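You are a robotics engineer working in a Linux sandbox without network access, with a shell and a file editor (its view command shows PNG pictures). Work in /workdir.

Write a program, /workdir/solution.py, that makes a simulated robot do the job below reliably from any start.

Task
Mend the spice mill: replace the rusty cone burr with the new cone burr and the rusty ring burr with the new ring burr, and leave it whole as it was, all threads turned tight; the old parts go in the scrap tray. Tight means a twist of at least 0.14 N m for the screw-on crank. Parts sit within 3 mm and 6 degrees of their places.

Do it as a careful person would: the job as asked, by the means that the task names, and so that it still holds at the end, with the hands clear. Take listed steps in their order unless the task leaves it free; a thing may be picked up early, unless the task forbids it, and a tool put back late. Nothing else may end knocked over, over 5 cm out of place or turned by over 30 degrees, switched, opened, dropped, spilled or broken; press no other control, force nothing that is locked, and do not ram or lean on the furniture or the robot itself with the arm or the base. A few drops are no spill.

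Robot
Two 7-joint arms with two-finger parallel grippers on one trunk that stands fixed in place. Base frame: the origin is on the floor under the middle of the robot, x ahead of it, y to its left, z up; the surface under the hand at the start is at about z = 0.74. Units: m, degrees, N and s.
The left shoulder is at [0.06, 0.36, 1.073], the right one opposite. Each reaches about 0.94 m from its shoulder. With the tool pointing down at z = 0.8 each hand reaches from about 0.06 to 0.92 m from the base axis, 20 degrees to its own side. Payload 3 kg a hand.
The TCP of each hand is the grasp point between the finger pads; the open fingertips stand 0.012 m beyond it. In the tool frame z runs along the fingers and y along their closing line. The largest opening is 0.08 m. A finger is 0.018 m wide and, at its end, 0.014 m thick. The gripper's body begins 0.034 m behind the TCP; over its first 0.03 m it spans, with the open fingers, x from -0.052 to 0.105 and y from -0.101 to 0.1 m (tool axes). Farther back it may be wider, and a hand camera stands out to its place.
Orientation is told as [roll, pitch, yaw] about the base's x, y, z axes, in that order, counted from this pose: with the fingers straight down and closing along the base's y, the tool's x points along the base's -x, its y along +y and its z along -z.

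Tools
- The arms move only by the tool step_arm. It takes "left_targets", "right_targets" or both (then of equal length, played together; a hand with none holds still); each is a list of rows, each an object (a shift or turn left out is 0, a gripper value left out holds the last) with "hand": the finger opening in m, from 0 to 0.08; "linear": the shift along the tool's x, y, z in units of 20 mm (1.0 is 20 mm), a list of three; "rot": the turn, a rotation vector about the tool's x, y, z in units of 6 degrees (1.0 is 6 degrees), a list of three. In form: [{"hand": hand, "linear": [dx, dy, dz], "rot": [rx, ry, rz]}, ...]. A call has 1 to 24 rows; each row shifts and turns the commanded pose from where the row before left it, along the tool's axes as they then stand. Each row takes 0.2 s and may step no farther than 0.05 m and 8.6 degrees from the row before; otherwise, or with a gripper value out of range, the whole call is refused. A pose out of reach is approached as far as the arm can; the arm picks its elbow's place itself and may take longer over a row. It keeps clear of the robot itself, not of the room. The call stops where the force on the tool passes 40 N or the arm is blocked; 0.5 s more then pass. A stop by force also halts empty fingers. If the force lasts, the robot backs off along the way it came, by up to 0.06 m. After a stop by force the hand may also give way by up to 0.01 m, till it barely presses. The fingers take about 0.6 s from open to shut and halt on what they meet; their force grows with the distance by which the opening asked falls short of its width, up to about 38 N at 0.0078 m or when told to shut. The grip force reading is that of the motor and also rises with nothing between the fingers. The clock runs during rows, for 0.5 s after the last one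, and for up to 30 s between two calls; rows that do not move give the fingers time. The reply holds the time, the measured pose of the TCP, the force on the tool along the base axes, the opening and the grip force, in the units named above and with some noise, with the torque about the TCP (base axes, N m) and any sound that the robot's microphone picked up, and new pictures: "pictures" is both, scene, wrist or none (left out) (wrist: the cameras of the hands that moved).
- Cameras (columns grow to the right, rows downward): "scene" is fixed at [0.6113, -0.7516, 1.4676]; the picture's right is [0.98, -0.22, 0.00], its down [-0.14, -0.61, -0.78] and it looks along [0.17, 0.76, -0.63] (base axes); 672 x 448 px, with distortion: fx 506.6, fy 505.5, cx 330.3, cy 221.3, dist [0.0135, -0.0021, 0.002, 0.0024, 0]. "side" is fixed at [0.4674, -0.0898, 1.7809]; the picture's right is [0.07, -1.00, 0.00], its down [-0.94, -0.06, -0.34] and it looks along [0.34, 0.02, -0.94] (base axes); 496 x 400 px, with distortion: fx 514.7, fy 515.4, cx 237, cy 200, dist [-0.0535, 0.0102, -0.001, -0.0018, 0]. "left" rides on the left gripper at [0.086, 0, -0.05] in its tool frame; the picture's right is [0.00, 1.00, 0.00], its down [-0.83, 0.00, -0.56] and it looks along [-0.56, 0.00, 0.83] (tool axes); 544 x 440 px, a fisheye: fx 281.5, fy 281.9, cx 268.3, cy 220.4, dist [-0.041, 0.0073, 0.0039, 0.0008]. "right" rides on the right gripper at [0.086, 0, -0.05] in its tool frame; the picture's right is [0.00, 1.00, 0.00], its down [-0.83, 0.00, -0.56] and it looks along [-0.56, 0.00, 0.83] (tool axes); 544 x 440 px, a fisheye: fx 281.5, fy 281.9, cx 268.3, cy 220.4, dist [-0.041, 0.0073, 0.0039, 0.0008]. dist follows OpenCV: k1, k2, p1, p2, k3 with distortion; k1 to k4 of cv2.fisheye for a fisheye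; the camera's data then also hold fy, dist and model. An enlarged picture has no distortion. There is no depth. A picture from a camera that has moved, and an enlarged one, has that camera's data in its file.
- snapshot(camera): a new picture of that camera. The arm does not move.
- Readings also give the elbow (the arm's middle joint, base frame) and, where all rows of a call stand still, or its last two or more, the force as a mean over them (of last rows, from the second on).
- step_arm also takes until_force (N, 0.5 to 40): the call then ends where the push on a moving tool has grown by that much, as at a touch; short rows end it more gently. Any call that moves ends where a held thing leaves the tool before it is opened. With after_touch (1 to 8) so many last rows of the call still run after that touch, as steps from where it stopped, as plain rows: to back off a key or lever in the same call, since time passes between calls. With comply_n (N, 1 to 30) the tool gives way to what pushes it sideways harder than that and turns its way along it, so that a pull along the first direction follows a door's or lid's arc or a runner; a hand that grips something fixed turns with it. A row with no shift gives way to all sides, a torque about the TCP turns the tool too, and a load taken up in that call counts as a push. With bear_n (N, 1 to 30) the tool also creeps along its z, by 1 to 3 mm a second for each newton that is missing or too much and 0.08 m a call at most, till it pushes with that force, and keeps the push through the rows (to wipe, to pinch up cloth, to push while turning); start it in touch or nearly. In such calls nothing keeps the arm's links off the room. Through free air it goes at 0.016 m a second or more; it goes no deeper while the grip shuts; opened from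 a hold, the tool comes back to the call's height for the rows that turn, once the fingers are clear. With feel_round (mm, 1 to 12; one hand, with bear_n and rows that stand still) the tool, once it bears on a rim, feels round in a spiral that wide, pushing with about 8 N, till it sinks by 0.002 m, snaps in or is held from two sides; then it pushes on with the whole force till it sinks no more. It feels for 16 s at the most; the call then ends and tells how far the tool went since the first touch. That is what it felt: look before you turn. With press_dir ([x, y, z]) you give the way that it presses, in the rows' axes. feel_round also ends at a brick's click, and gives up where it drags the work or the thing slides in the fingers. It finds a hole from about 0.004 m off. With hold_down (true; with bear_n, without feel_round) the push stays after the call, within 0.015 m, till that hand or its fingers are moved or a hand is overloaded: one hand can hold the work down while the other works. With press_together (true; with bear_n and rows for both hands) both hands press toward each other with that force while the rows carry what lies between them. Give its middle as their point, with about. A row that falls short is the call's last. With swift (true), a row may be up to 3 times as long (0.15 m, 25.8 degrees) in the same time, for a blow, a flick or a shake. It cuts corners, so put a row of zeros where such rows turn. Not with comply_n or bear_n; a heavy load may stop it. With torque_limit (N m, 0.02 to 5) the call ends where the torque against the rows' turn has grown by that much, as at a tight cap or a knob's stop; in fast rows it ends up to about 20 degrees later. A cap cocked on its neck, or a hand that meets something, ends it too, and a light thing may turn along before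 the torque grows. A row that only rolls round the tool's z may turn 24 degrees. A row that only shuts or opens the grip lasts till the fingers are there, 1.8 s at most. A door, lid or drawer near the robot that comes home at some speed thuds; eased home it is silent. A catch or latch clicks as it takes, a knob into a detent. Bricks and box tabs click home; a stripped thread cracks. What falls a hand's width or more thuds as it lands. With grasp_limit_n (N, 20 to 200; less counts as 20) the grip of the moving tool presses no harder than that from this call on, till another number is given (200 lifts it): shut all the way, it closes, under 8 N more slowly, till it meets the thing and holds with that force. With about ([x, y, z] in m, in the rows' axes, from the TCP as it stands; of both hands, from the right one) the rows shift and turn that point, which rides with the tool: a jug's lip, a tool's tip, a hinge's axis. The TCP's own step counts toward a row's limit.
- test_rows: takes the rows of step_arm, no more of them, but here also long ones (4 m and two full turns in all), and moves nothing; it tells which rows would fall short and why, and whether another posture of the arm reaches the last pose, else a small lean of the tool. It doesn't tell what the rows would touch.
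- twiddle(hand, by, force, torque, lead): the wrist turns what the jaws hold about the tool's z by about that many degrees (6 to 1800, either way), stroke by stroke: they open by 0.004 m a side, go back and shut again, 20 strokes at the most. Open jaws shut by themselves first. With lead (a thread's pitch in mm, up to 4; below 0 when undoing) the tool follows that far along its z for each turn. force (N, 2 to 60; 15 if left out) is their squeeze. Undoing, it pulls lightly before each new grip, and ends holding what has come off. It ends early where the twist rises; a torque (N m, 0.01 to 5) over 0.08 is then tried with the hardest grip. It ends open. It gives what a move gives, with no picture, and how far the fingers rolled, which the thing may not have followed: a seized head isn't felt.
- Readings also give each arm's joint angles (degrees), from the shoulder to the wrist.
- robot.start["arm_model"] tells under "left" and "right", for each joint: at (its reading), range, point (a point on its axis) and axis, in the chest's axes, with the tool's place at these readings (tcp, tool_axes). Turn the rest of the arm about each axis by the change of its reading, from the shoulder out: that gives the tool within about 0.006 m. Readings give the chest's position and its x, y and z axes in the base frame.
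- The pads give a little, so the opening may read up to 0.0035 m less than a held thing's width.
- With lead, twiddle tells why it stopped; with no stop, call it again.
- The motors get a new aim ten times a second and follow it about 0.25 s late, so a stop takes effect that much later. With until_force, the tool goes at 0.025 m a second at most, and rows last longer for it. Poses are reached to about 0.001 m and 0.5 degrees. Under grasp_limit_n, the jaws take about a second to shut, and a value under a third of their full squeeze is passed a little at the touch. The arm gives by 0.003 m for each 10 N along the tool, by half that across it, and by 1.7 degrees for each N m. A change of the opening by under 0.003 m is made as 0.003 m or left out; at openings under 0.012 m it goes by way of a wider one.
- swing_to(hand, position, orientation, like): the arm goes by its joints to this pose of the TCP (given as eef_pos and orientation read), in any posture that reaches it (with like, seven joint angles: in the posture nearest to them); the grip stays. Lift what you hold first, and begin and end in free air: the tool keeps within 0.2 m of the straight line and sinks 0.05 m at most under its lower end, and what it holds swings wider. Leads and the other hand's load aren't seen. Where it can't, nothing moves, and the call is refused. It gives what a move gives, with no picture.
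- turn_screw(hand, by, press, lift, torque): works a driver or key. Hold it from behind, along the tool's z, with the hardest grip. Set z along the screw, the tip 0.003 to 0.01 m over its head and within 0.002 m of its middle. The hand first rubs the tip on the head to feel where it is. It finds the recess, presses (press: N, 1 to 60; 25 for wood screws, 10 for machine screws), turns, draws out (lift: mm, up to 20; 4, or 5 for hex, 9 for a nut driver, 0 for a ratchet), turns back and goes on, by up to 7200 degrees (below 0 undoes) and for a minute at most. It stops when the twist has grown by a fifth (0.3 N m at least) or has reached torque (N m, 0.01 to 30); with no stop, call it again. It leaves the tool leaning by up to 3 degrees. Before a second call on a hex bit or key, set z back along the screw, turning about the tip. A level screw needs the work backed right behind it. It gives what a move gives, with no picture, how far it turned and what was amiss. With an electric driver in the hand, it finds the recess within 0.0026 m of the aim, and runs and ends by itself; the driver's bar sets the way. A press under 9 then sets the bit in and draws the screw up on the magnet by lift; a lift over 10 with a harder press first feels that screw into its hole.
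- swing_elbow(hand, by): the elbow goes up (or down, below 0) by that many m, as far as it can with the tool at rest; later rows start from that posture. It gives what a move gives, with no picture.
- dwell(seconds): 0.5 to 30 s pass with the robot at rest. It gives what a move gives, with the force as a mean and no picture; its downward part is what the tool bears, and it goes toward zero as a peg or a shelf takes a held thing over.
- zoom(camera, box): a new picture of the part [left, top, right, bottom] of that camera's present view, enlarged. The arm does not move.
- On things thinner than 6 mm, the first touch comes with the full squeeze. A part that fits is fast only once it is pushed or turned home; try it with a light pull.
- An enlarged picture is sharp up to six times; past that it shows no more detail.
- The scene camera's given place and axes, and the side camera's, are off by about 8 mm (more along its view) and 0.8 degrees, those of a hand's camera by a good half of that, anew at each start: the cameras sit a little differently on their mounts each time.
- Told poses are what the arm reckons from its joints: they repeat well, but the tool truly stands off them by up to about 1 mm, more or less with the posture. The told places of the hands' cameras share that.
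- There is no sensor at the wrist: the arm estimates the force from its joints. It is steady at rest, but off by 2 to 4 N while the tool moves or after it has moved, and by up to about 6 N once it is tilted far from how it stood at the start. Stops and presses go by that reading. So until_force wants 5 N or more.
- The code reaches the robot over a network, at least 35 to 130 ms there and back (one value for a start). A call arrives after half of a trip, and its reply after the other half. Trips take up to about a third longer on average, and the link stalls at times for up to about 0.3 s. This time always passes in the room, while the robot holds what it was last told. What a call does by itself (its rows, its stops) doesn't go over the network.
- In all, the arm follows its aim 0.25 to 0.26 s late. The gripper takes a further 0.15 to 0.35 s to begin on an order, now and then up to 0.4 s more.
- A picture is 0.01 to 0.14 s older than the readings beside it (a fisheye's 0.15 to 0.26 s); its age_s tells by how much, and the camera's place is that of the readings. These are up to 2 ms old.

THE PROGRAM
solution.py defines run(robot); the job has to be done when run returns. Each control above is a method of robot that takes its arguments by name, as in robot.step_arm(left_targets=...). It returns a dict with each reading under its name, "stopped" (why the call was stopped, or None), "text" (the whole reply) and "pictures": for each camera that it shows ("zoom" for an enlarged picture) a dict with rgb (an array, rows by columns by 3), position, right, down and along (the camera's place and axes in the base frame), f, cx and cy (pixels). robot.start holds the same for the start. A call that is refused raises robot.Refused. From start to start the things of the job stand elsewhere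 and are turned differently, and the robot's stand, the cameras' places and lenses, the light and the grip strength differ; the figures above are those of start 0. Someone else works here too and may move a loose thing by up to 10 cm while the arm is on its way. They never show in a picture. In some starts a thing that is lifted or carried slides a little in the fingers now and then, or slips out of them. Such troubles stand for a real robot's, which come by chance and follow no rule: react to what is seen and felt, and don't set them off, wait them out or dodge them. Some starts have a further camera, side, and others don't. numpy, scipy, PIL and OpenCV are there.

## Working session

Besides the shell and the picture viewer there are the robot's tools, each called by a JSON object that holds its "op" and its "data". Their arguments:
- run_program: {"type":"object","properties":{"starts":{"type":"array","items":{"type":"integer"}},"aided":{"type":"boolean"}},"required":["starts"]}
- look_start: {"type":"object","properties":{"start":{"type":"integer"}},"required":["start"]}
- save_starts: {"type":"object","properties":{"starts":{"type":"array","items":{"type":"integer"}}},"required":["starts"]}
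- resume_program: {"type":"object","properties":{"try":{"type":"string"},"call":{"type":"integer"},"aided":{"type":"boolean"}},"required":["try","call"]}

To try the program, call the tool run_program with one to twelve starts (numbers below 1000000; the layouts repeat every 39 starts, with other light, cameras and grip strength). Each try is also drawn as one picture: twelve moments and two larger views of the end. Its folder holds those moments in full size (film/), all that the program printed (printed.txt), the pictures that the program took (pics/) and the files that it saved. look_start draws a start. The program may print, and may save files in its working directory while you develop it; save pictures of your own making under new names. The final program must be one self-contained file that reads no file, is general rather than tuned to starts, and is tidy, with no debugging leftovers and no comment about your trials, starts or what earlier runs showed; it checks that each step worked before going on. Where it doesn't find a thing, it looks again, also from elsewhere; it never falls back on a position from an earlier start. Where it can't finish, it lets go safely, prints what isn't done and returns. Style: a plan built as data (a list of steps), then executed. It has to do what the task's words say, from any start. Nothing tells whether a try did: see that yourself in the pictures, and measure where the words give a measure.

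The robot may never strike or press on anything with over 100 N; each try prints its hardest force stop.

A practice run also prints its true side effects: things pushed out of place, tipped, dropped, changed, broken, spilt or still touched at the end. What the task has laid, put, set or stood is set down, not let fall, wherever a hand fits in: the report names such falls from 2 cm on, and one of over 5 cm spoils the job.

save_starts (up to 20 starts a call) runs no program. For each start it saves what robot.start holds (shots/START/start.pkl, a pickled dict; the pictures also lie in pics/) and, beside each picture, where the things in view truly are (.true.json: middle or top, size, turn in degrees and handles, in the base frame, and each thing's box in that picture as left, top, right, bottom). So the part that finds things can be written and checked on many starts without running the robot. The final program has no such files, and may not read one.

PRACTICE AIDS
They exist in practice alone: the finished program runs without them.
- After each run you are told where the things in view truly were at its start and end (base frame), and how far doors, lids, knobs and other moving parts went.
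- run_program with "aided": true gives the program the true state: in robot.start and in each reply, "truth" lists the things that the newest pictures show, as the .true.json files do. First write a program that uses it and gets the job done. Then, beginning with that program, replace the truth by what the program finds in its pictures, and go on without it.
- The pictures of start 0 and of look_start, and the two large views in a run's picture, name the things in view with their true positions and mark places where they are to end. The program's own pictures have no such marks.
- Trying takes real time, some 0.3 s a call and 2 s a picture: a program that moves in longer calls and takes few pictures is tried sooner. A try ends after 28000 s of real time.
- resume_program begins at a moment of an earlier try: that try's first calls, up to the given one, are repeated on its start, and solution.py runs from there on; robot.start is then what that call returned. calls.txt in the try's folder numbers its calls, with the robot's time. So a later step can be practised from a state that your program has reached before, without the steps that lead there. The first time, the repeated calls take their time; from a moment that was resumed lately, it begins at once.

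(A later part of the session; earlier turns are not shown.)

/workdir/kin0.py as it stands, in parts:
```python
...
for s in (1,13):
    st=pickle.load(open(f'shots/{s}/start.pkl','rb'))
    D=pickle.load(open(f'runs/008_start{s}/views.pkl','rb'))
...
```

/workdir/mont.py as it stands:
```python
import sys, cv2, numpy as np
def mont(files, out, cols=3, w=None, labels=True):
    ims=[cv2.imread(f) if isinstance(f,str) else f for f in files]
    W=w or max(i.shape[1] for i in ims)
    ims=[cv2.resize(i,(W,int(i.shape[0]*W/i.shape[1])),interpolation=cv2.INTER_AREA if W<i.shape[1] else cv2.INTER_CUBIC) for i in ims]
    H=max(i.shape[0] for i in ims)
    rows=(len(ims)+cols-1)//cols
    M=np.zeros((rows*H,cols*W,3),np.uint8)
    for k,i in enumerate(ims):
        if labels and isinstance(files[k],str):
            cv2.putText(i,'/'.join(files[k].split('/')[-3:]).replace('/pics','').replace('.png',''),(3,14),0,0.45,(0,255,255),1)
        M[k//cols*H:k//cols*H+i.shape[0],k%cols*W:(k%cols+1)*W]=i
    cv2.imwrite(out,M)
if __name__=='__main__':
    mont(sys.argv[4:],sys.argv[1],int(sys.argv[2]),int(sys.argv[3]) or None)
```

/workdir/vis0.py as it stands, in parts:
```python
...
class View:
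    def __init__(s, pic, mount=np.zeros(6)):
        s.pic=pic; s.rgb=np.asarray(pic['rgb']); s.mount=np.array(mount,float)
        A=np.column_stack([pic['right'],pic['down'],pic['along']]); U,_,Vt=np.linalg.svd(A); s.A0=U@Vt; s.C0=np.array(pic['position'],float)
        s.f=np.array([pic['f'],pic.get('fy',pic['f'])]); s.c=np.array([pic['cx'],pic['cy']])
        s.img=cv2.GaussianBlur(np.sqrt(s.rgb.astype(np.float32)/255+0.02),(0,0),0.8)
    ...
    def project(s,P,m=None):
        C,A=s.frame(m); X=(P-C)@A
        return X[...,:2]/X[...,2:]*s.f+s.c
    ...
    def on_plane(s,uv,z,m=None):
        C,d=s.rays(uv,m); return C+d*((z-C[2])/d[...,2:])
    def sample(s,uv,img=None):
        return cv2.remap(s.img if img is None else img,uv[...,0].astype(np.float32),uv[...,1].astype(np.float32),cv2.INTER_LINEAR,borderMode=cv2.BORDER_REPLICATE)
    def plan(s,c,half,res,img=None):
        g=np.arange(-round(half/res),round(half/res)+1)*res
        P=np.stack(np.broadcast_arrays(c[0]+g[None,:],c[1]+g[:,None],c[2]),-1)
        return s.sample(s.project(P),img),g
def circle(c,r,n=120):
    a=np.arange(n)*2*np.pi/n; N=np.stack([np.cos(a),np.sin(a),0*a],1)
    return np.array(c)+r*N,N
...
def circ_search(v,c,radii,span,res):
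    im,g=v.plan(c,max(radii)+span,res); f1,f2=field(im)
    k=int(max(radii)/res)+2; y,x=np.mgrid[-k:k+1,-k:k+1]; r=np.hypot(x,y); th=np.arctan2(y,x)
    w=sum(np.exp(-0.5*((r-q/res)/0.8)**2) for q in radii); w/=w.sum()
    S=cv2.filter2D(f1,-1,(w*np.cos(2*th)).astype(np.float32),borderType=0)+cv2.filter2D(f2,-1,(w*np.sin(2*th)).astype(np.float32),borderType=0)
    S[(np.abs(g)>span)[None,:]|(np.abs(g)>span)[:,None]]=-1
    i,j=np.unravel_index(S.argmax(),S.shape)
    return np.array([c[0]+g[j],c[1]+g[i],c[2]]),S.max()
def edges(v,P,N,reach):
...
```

```bash
cd /workdir; cat runs/009*/printed.txt | cut -c1-900; cat > hand1.py <<'EOF'
from vis0 import *
from mont import mont
res=pickle.load(open('ba1.pkl','rb')); ims=[]
for k,(pic,p,R) in enumerate(pickle.load(open('runs/009_start12/hand.pkl','rb'))):
    v=View(pic,res['runs/008_start12','left'][:6])
    a=np.arange(-300,301)*5e-4; z=np.arange(-500,101)*5e-4
    P=np.stack(np.broadcast_arrays(a[None,:],0,z[:,None]) if k==0 else np.broadcast_arrays(0,a[None,:],z[:,None]),-1)@R.T+p
    im=v.sample(v.project(P),v.rgb)[...,::-1].copy()
    for g in range(0,601,100):
        cv2.line(im,(g,0),(g,600),(0,0,255),1); cv2.line(im,(0,g),(600,g),(0,0,255),1)
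    ims.append(im)
mont(ims,'m1.png',3)
EOF
python3 hand1.py
```

```text
   corr 0.95 0.14
   corr 0.73 0.37
   corr 0.85 0.42
   corr 0.42 0.25
 t 30.9 right p [0.5909 0.0157 0.9166] o [0.0, 0.0, 0.2] F [-0.2, -1.0, -0.1] T [0.12, 0.08, -0.04] w 0.0275 gf 39.9 q [30.1, 27.7, 5.8, 103.7, -3.6, 48.8, 37.4]
side t 32.3 right p [0.5909 0.0158 0.9166] o [0.0, 0.0, 0.2] F [-1.9, -5.7, 0.8] T [0.15, 0.07, 0.0] w 0.0275 gf 39.8 q [30.1, 27.7, 5.8, 103.7, -3.6, 48.8, 37.4]
side t 33.7 right p [0.5909 0.0158 0.9166] o [0.0, 0.0, 0.2] F [-4.2, -8.3, 1.4] T [0.17, 0.05, 0.0] w 0.0275 gf 40.0 q [30.1, 27.7, 5.8, 103.6, -3.6, 48.9, 37.4]
side t 35.1 right p [0.591  0.016  0.9166] o [-0.1, 0.1, 0.2] F [-6.1, -13.2, 2.7] T [0.17, 0.05, 0.07] w 0.0275 gf 39.7 q [30.1, 27.8, 5.8, 103.4, -3.7, 49.1, 37.5]
side t 36.5 right p [0.5907 0.0179 0.9172] o [-0.7, 0.1, 0.1] F [-7.6, -16.0, 2.9] T [-0.07, -0.22, 0.06] w 0.0275 gf 40.3 q [30.5, 28.1, 5.6, 102.7, -4.1, 49.8, 38.0]
side t 37.8 right p [0.5909 0.0195 0.9181] o [-0.9, 0.2, 0.0] F [-5.7, -16.7, 5.7] T [-0.21, -0.04, -0.02] w 0.0275 gf 40.1 q [30.7, 28.3, 5.5, 102.3, -4.3, 50.3, 38.3]
   truth spice mill {'centre': [0.588, 0.018, 0.826], 'yaw': -93.0, 'tilt': 1, 'foot_top_z': [0.74, 0.911]}
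up t 39.3 right p [0.591  0.0199 0.9182] o [-0.9, 0.2, 0.0] F [-4.3, -15.3, 2.1] T [-0.2, -0.07, -0.04] w 0.0275 gf 40.3 q [30.7, 28.3, 5.5, 102.2, -4.3, 50.3, 38.4]
up t 40.7 right p [0.591  0.0196 0.9181] o [-0.8, 0.2, 0.0] F [-2.0, -12.7, -3.3] T [-0.21, -0.15, -0.01] w 0.0275 gf 40.4 q [30.7, 28.2, 5.6, 102.4, -4.2, 50.2, 38.3]
up t 42.1 right p [0.5912 0.0204 0.9183] o [-0.9, 0.2, 0.0] F [-0.2, -11.1, -6.3] T [-0.36, 0.03, 0.03] w 0.0275 gf 39.5 q [30.7, 28.3, 5.6, 102.2, -4.2, 50.4, 38.3]
up t 43.5 right p [0.5912 0.0204 0.9182] o [-0.8, 0.3, 0.0] F [1.8, -9.9, -9.1] T [-0.32, 0.01, 0.03] w 0.0275 gf 39.9 q [30.7, 28.3, 5.6, 102.2, -4.1, 50.3, 38.3]
up t 44.9 right p [0.5912 0.0206 0.9183] o [-0.8, 0.3, 0.0] F [3.1, -8.5, -12.8] T [-0.29, 0.0, 0.02] w 0.0275 gf 39.8 q [30.7, 28.3, 5.6, 102.2, -4.1, 50.4, 38.3]
   truth spice mill {'centre': [0.588, 0.018, 0.826], 'yaw': -93.0, 'tilt': 1, 'foot_top_z': [0.74, 0.912]}
down t 47.1 right p [0.5912 0.0203 0.9181] o [-0.7, 0.3, 0.0] F [-2.9, -13.9, 4.0] T [-0.13, 0.14, 0.06] w 0.0275 gf 39.6 q [30.6, 28.3, 5.7, 102.2, -4.0, 50.3, 38.2]
tighten t 48.5 right p [0.5917 0.0198 0.918 ] o [-0.9, 0.1, -2.5] F [-3.9, -16.6, 4.0] T [0.05, -0.09, 0.16] w 0.0275 gf 39.5 q [31.1, 28.4, 5.1, 102.1, -4.0, 50.3, 40.7]
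tighten t 49.9 right p [0.5924 0.0192 0.9177] o [-0.8, 0.1, -5.9] F [-1.0, -15.5, 3.1] T [-0.13, -0.02, 0.11] w 0.0275 gf 40.0 q [31.4, 28.4, 4.6, 102.2, -3.5, 50.2, 43.7]
tighten t 51.3 right p [0.5931 0.0188 0.9176] o [-0.9, -0.1, -9.1] F [-3.8, -15.0, 4.5] T [-0.15, -0.25, 0.09] w 0.0273 gf 40.5 q [32.0, 28.4, 4.0, 102.2, -3.4, 50.1, 46.8]
tighten t 52.7 right p [0.5936 0.0191 0.9178] o [-0.8, 0.0, -12.1] F [0.3, -15.5, 4.7] T [-0.16, -0.13, -0.02] w 0.0273 gf 39.8 q [32.4, 28.5, 3.5, 101.9, -3.0, 50.3, 49.5]
tighten t 54.1 right p [0.593  0.0195 0.9179] o [-0.7, 0.1, -15.4] F [-0.2, -15.2, 4.3] T [0.04, 0.1, -0.04] w 0.0269 gf 40.2 q [32.8, 28.5, 3.1, 101.9, -2.4, 50.3, 52.4]
tighten t 55.5 right p [0.5931 0.0195 0.9179] o [-0.8, -0.3, -18.0] F [0.9, -15.1, 4.4] T [-0.19, 0.16, 0.19] w 0.0269 gf 40.1 q [33.4, 28.4, 2.5, 102.1, -2.5, 50.0, 55.1]
   truth spice mill {'centre': [0.588, 0.018, 0.826], 'yaw': -93.0, 'tilt': 1, 'foot_top_z': [0.74, 0.911]}
   truth screw-on crank {'centre': [0.622, 0.018, 0.917], 'yaw': -93.0, 'tilt': 1, 'foot_top_z': [0.898, 0.936]}
   truth hopper {'centre': [0.591, 0.019, 0.866], 'yaw': -93.0, 'tilt': 1, 'foot_top_z': [0.834, 0.898]}
{'stopped': None, 'text': 'right hand would fall short: row 2 (row 2: the arm is stretched; short by 0.399 m and 0.0 degrees; no clear posture reaches the last pose from here)', 'right hand would fall short': 'row 2 (row 2: the arm is stretched; short by 0.399 m and 0.0 degrees; no clear posture reaches the last pose from here)', 'truth': [{'name': 'spice mill', 'centre': [0.588, 0.018, 0.826], 'size': [0.136, 0.142, 0.168], 'yaw': -93.0, 'tilt': 1, 'foot_top_z': [0.74, 0.911]}, {'name': 'new cone burr', 'centre': [0.561, -0.196, 0.761], 'size': [0.029, 0.028, 0.042], 'yaw': 177.0, 'tilt': 0, 'foot_top_z':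 [0.74, 0.782]}, {'name': 'new ring burr', 'centre': [0.705, -0.119, 0.752], 'size': [0.046, 0.046, 0.024], 'yaw': -79.0, 'tilt': 0, 'foot_top_z': [0.74, 0.764]}, {'name': 'hopper', 'centre': [0.591, 0.019, 0.866], 'size': [0.103, 0.103, 0.062], 'yaw': -93.0, 'tilt': 1, 'foot_top_z': [0
```

View /workdir/m1.png

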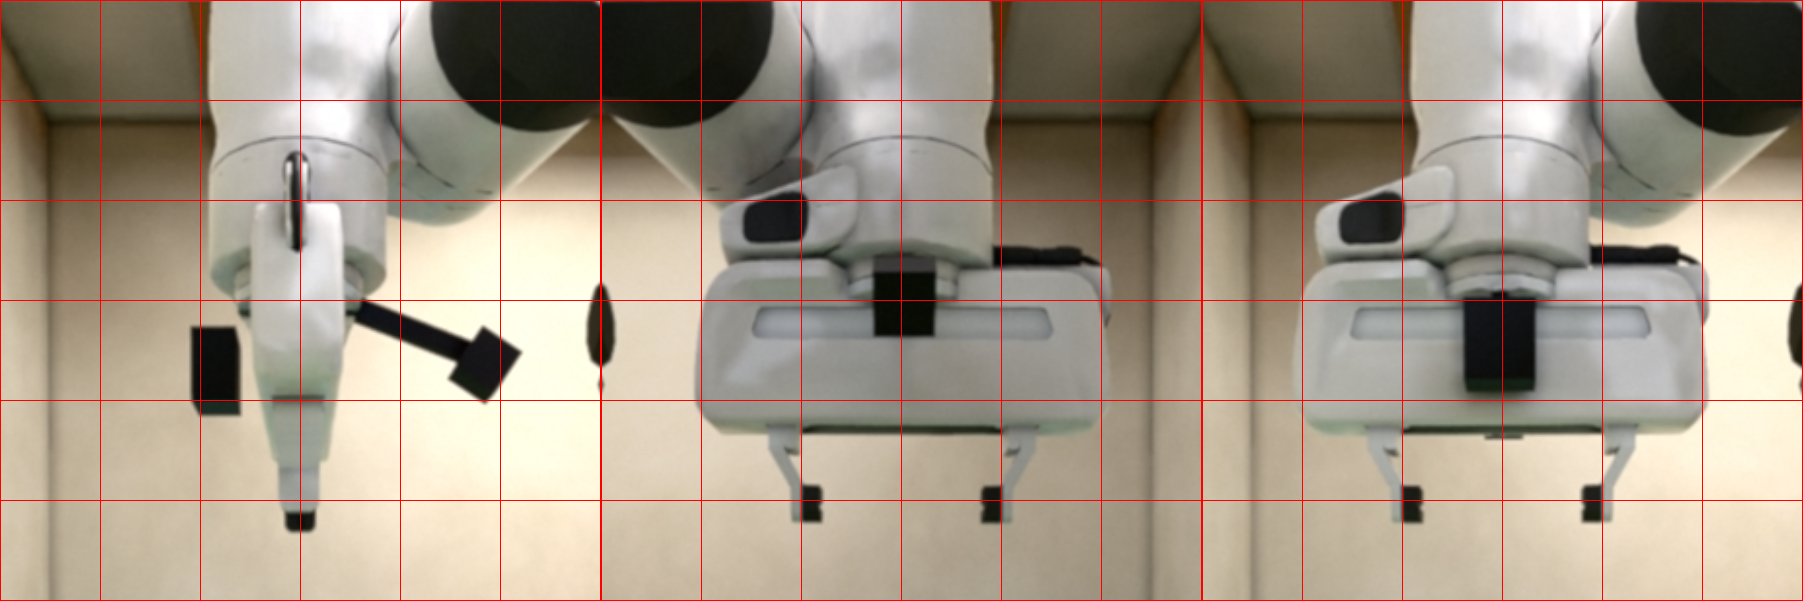

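```bash
cd /workdir; cat >> vis0.py <<'EOF'
import json
def load(path, mount=np.zeros(6)):
    d=json.load(open(path+'.json')); d['rgb']=cv2.imread(path+'.png')[...,::-1].copy()
    return View(d,mount)
EOF
cat > dim1.py <<'EOF'
from vis0 import *
from mont import mont
P='runs/007_start8/pics/'
c=np.array([0.623,-0.059])
V=[load(P+n) for n in ('006_zoom','118_zoom','123_zoom','132_zoom')]
x=np.array([0,0,0,0,0,0,c[0],c[1],0.8885]); RR=(0.05,0.0474); E=[]
for v in V:
    best=max((circ_search(v,[c[0],c[1],z],RR,0.015,0.0005) for z in np.arange(0.876,0.904,0.002)),key=lambda t:t[1])
    E.append([edges(v,*circle(best[0],r),0.0012) for r in RR])
for it in range(3):
    def f(x): return np.concatenate([(np.linalg.norm(v.on_plane(e,x[8],x[:6])[:,:2]-x[6:8],axis=1)-RR[k])*1000 for v,ee in zip(V,E) for k,e in enumerate(ee)]+[[(x[8]-0.8885)*3000]])
    s=least_squares(f,x,loss='cauchy',f_scale=0.3,x_scale=1e-3); x=s.x
    for v in V: v.mount=x[:6]
    E=[[edges(v,*circle(x[6:9],r),0.001) for r in RR] for v in V]
print(x*1000, np.median(np.abs(s.fun)))
m=x[:6]; c=x[6:8]; np.save('m8.npy',x)
def show(n,cc,z,half,gam=0.55):
    v=load(P+n,m); im,g=v.plan([cc[0],cc[1],z],half,half/250,v.rgb); im=(255*(im[...,::-1]/255)**gam).astype(np.uint8).copy()
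    step=0.01 if half>0.03 else 0.005
    for k in range(-10,11):
        q=int(250+k*step/half*250); cv2.line(im,(q,245),(q,255),(0,0,255),1); cv2.line(im,(245,q),(255,q),(0,0,255),1)
    cv2.putText(im,f'{n} z={z} tick={step}',(3,14),0,0.5,(0,255,255),1)
    return im
mont([show('158_zoom',c,0.828,0.04),show('158_zoom',c,0.852,0.028),show('158_zoom',c,0.870,0.02),show('158_zoom',c,0.908,0.01),
 show('156_zoom',c,0.828,0.08),show('173_zoom',c,0.834,0.04),show('006_zoom',c,0.918,0.02),show('132_zoom',c,0.896,0.02),
 show('130_zoom',[0.45,-0.3],0.762,0.02),show('130_zoom',[0.45,-0.3],0.744,0.09),show('130_zoom',[0.45,-0.3],0.770,0.09),show('154_zoom',[0.601,-0.4],0.802,0.02)],'m1.png',4)
EOF
python3 dim1.py
```

```text
Traceback (most recent call last):
  File "/workdir/dim1.py", line 5, in <module>
    V=[load(P+n) for n in ('006_zoom','118_zoom','123_zoom','132_zoom')]
       ~~~~^^^^^
  File "/workdir/vis0.py", line 58, in load
    d=json.load(open(path+'.json')); d['rgb']=cv2.imread(path+'.png')[...,::-1].copy()
                ~~~~^^^^^^^^^^^^^^
FileNotFoundError: [Errno 2] No such file or directory: 'runs/007_start8/pics/006_zoom.json'
```

View /workdir/m1.png

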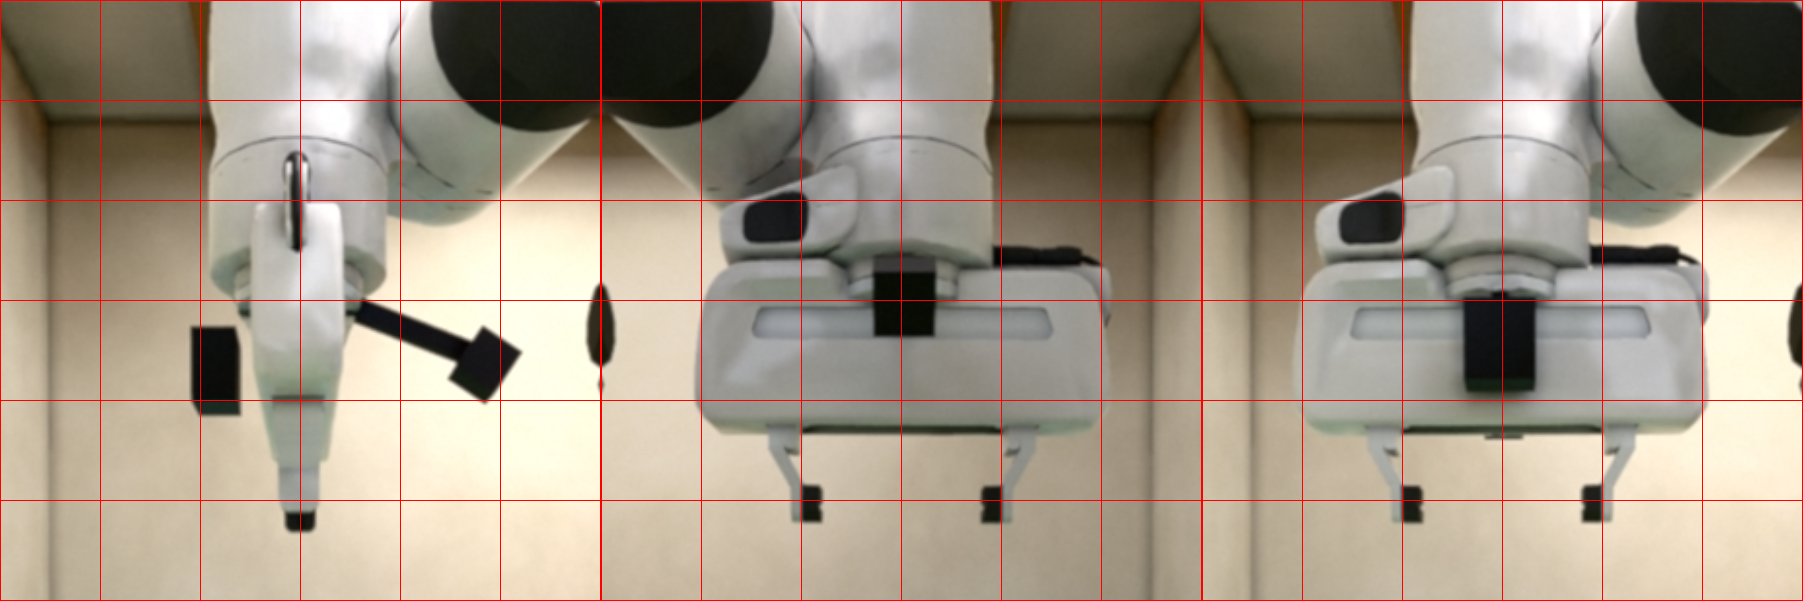

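```bash
cd /workdir; sed -i "s#load(P+n)#load(fp(n))#; s#load(P+n,m)#load(fp(n),m)#; s#^P=.*#fp=lambda n: sorted(glob.glob('runs/00[3-7]_start8/pics/'+n+'.json'))[0][:-5]#" dim1.py; python3 dim1.py
```

```text
[  39.687    7.932   15.308    7.92  -281.491  418.313  623.089  -58.787  888.5  ] 0.12263233564141496
```

View /workdir/m1.png

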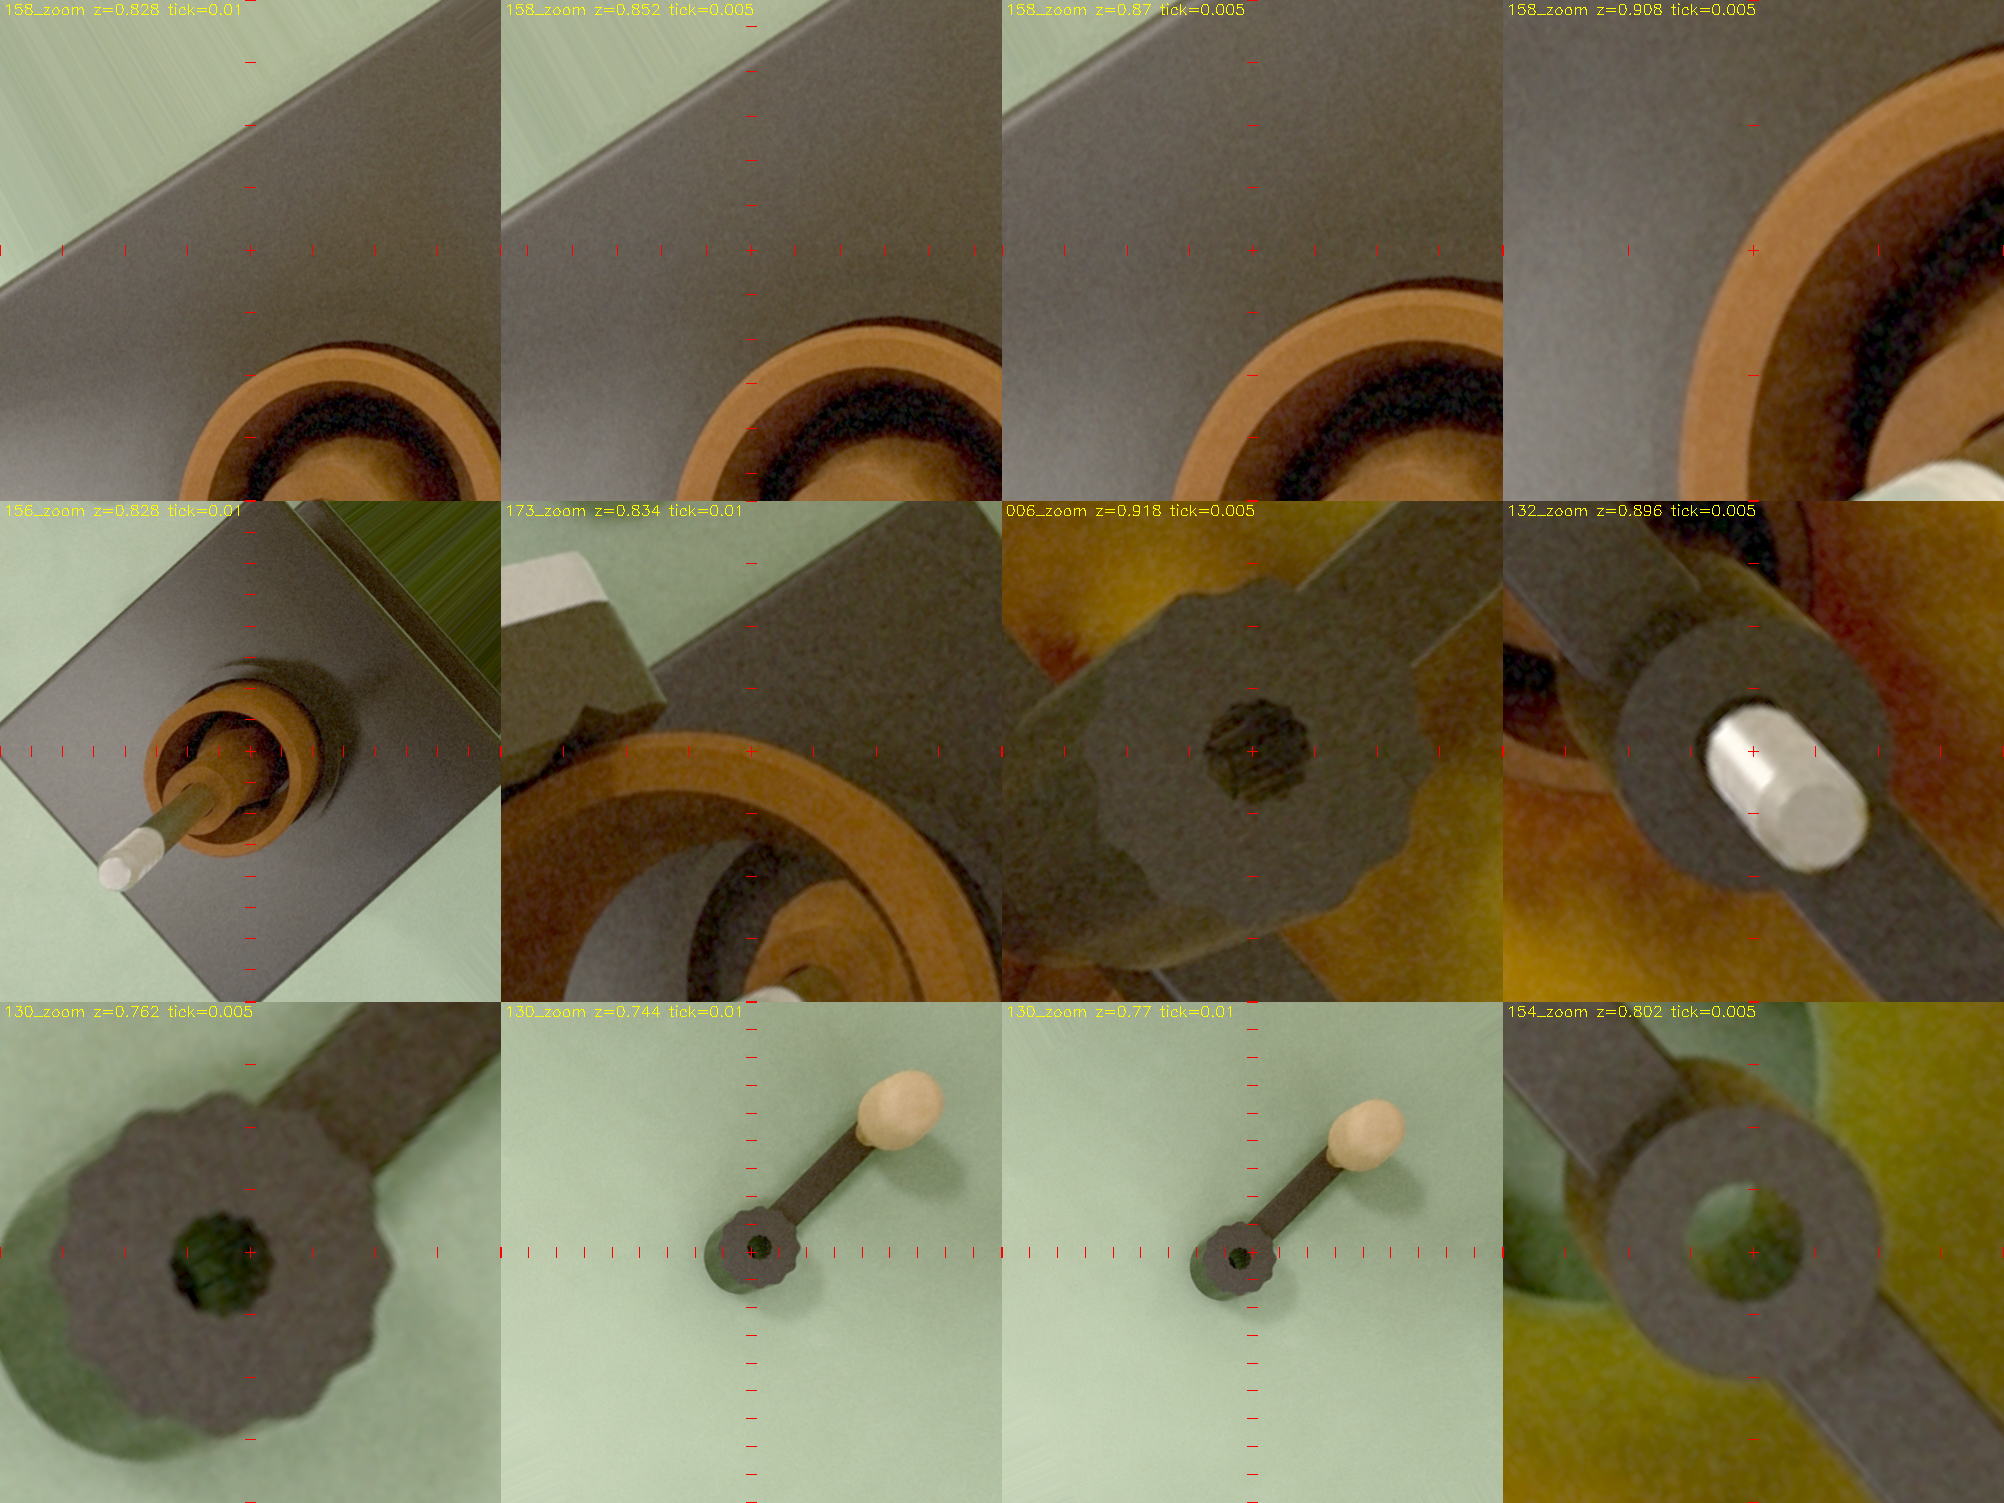

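```bash
cd /workdir; sed -i "s#+\[\[(x\[8\]-0.8885)\*3000\]\])#+[[(x[8]-0.8885)*3000],x[:3]/0.005*0.3,x[3:6]/0.005*0.3])#" dim1.py; python3 dim1.py
```

```text
[  1.139  -0.1     9.345  12.089  -3.72    1.335 622.713 -58.626 888.5  ] 0.14786791568557195
```

View /workdir/m1.png

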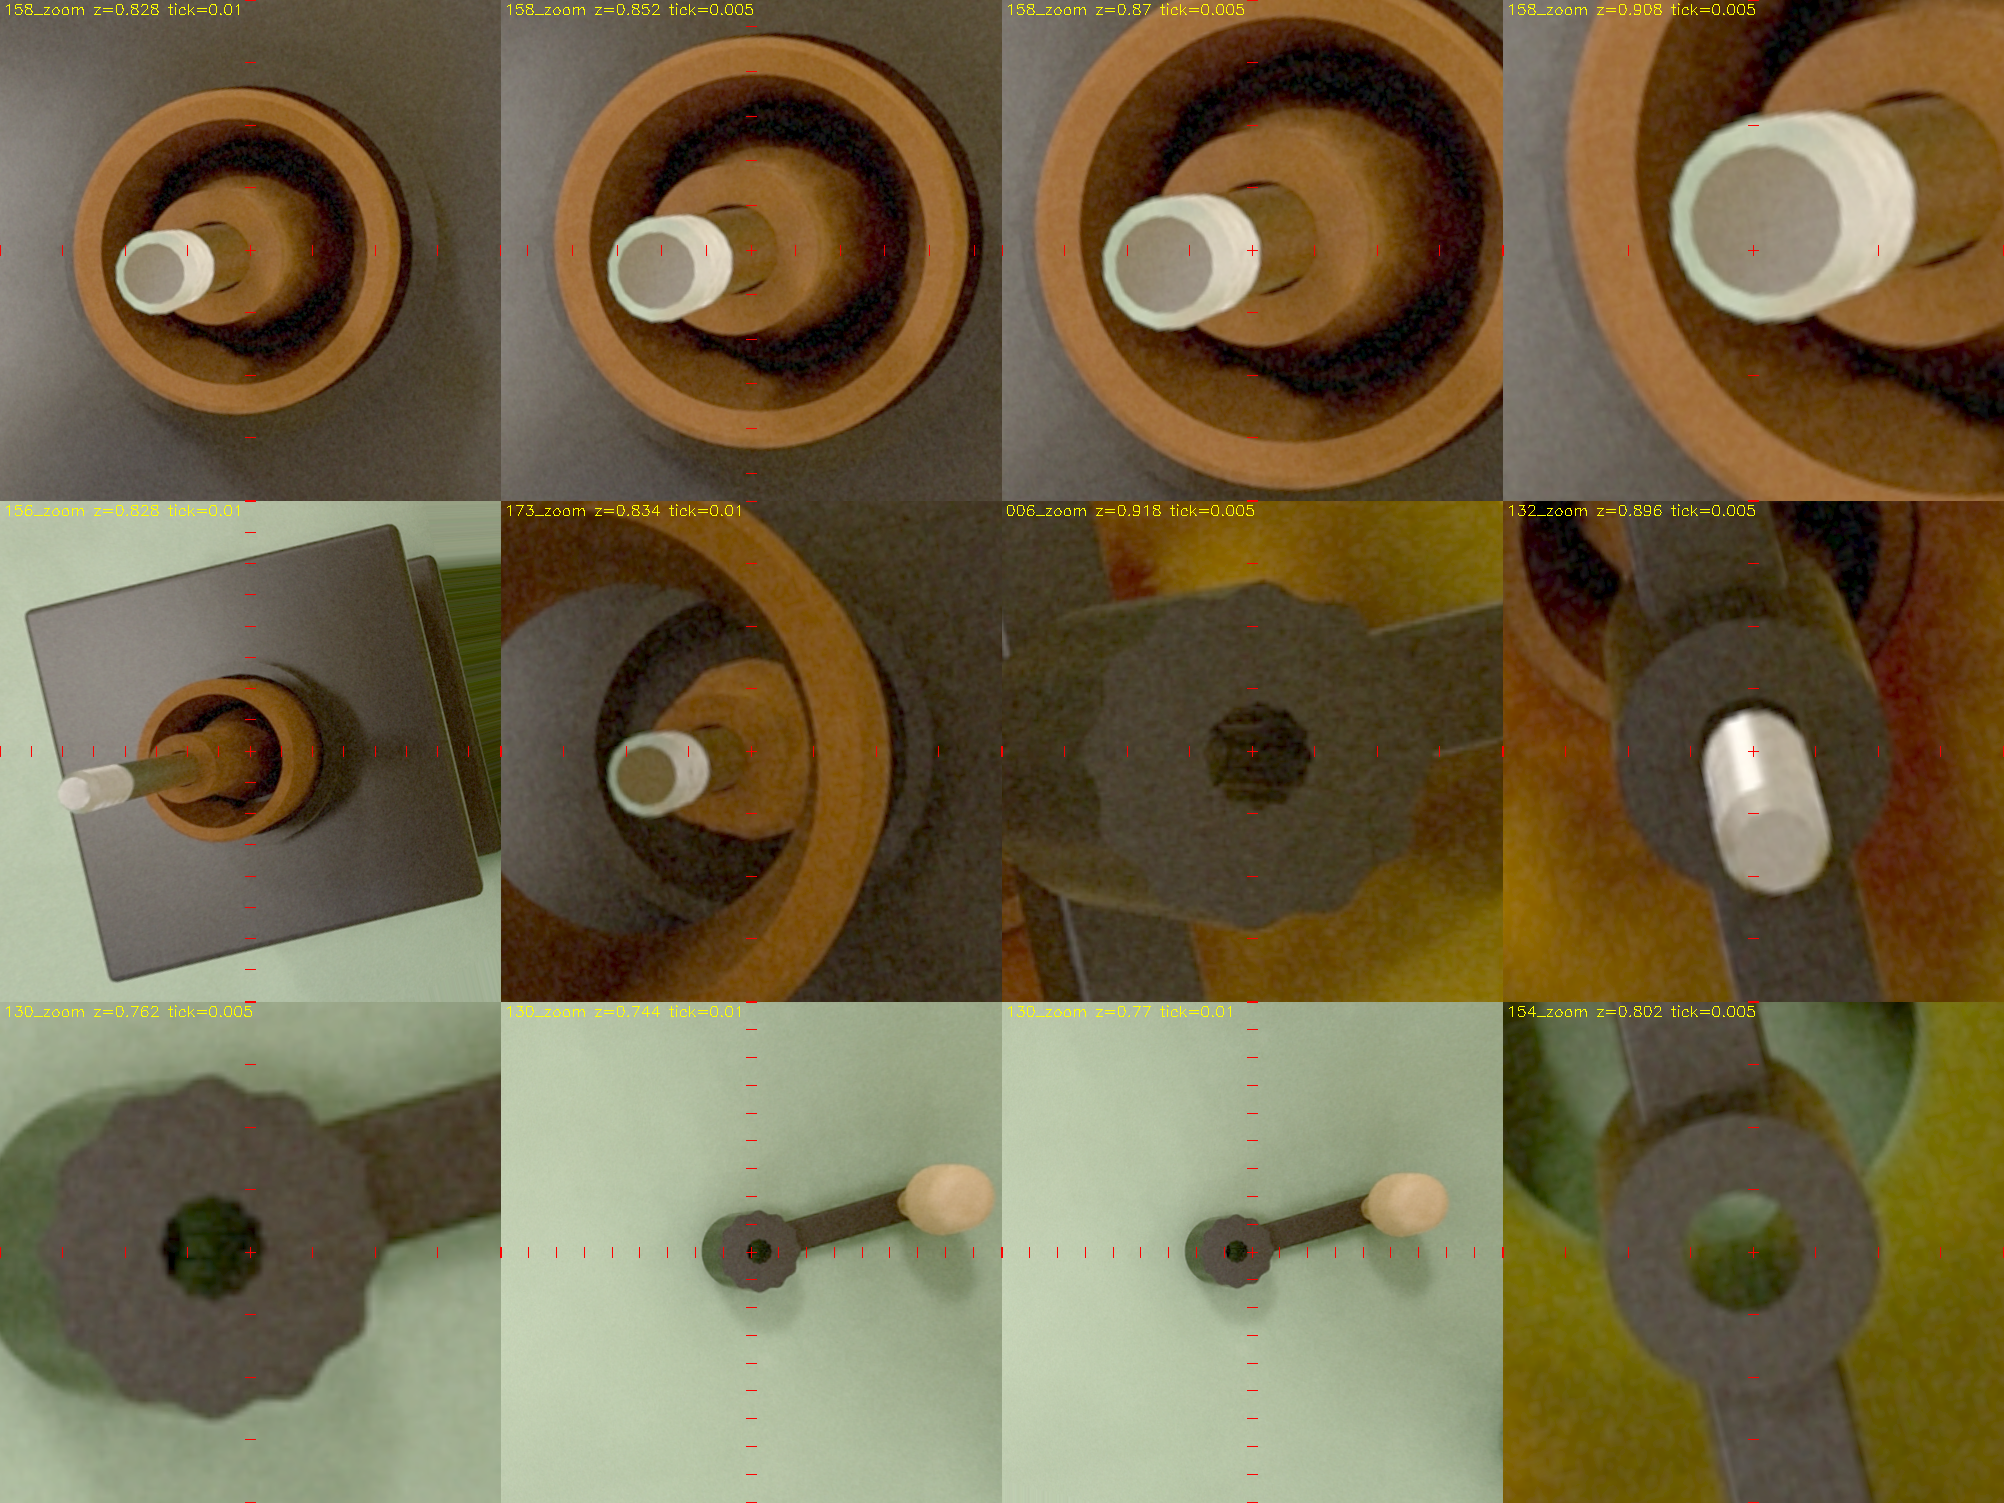

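```bash
cd /workdir; cat > map1.py <<'EOF'
from vis0 import *
from mont import mont
def proj(pic,P):
    A=np.column_stack([pic['right'],pic['down'],pic['along']]); X=(P-pic['position'])@A; d=pic['dist']
    if pic['model']=='fisheye':
        r=np.hypot(X[...,0],X[...,1]); th=np.arctan2(r,X[...,2]); k=th*(1+d[0]*th**2+d[1]*th**4+d[2]*th**6+d[3]*th**8)/r
        x,y=X[...,0]*k,X[...,1]*k
    else:
        x,y=X[...,0]/X[...,2],X[...,1]/X[...,2]; r2=x*x+y*y; k=1+d[0]*r2+d[1]*r2*r2; x,y=x*k,y*k
    return np.stack([x*pic['f']+pic['cx'],y*pic['fy']+pic['cy']],-1).astype(np.float32)
ims=[]
xs=np.arange(1.35,0.15,-0.004); ys=np.arange(0.9,-0.9,-0.004)
P=np.stack(np.broadcast_arrays(xs[:,None],ys[None,:],0.74),-1)
for s in (0,3,4,7,10,11,14,15,16,17,18,19):
    st=pickle.load(open(f'shots/{s}/start.pkl','rb'))
    out=0
    for c,m in (('left',ys>0.05),('right',ys<=0.05)):
        pic=st['pictures'][c]; uv=proj(pic,P)
        out=out+cv2.remap(pic['rgb'],uv[...,0],uv[...,1],1)*m[None,:,None]
    im=out[...,::-1].astype(np.uint8).copy()
    for x in (0.3,0.5,0.7,0.9,1.1): cv2.line(im,(0,int((1.35-x)/0.004)),(450,int((1.35-x)/0.004)),(0,0,255),1)
    for y in (-0.6,-0.3,0,0.3,0.6): cv2.line(im,(int((0.9-y)/0.004),0),(int((0.9-y)/0.004),300),(0,0,255),1)
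    cv2.putText(im,str(s),(3,14),0,0.5,(0,255,255),1); ims.append(im)
mont(ims,'m1.png',4)
EOF
python3 map1.py
```

```text
(no output)
```

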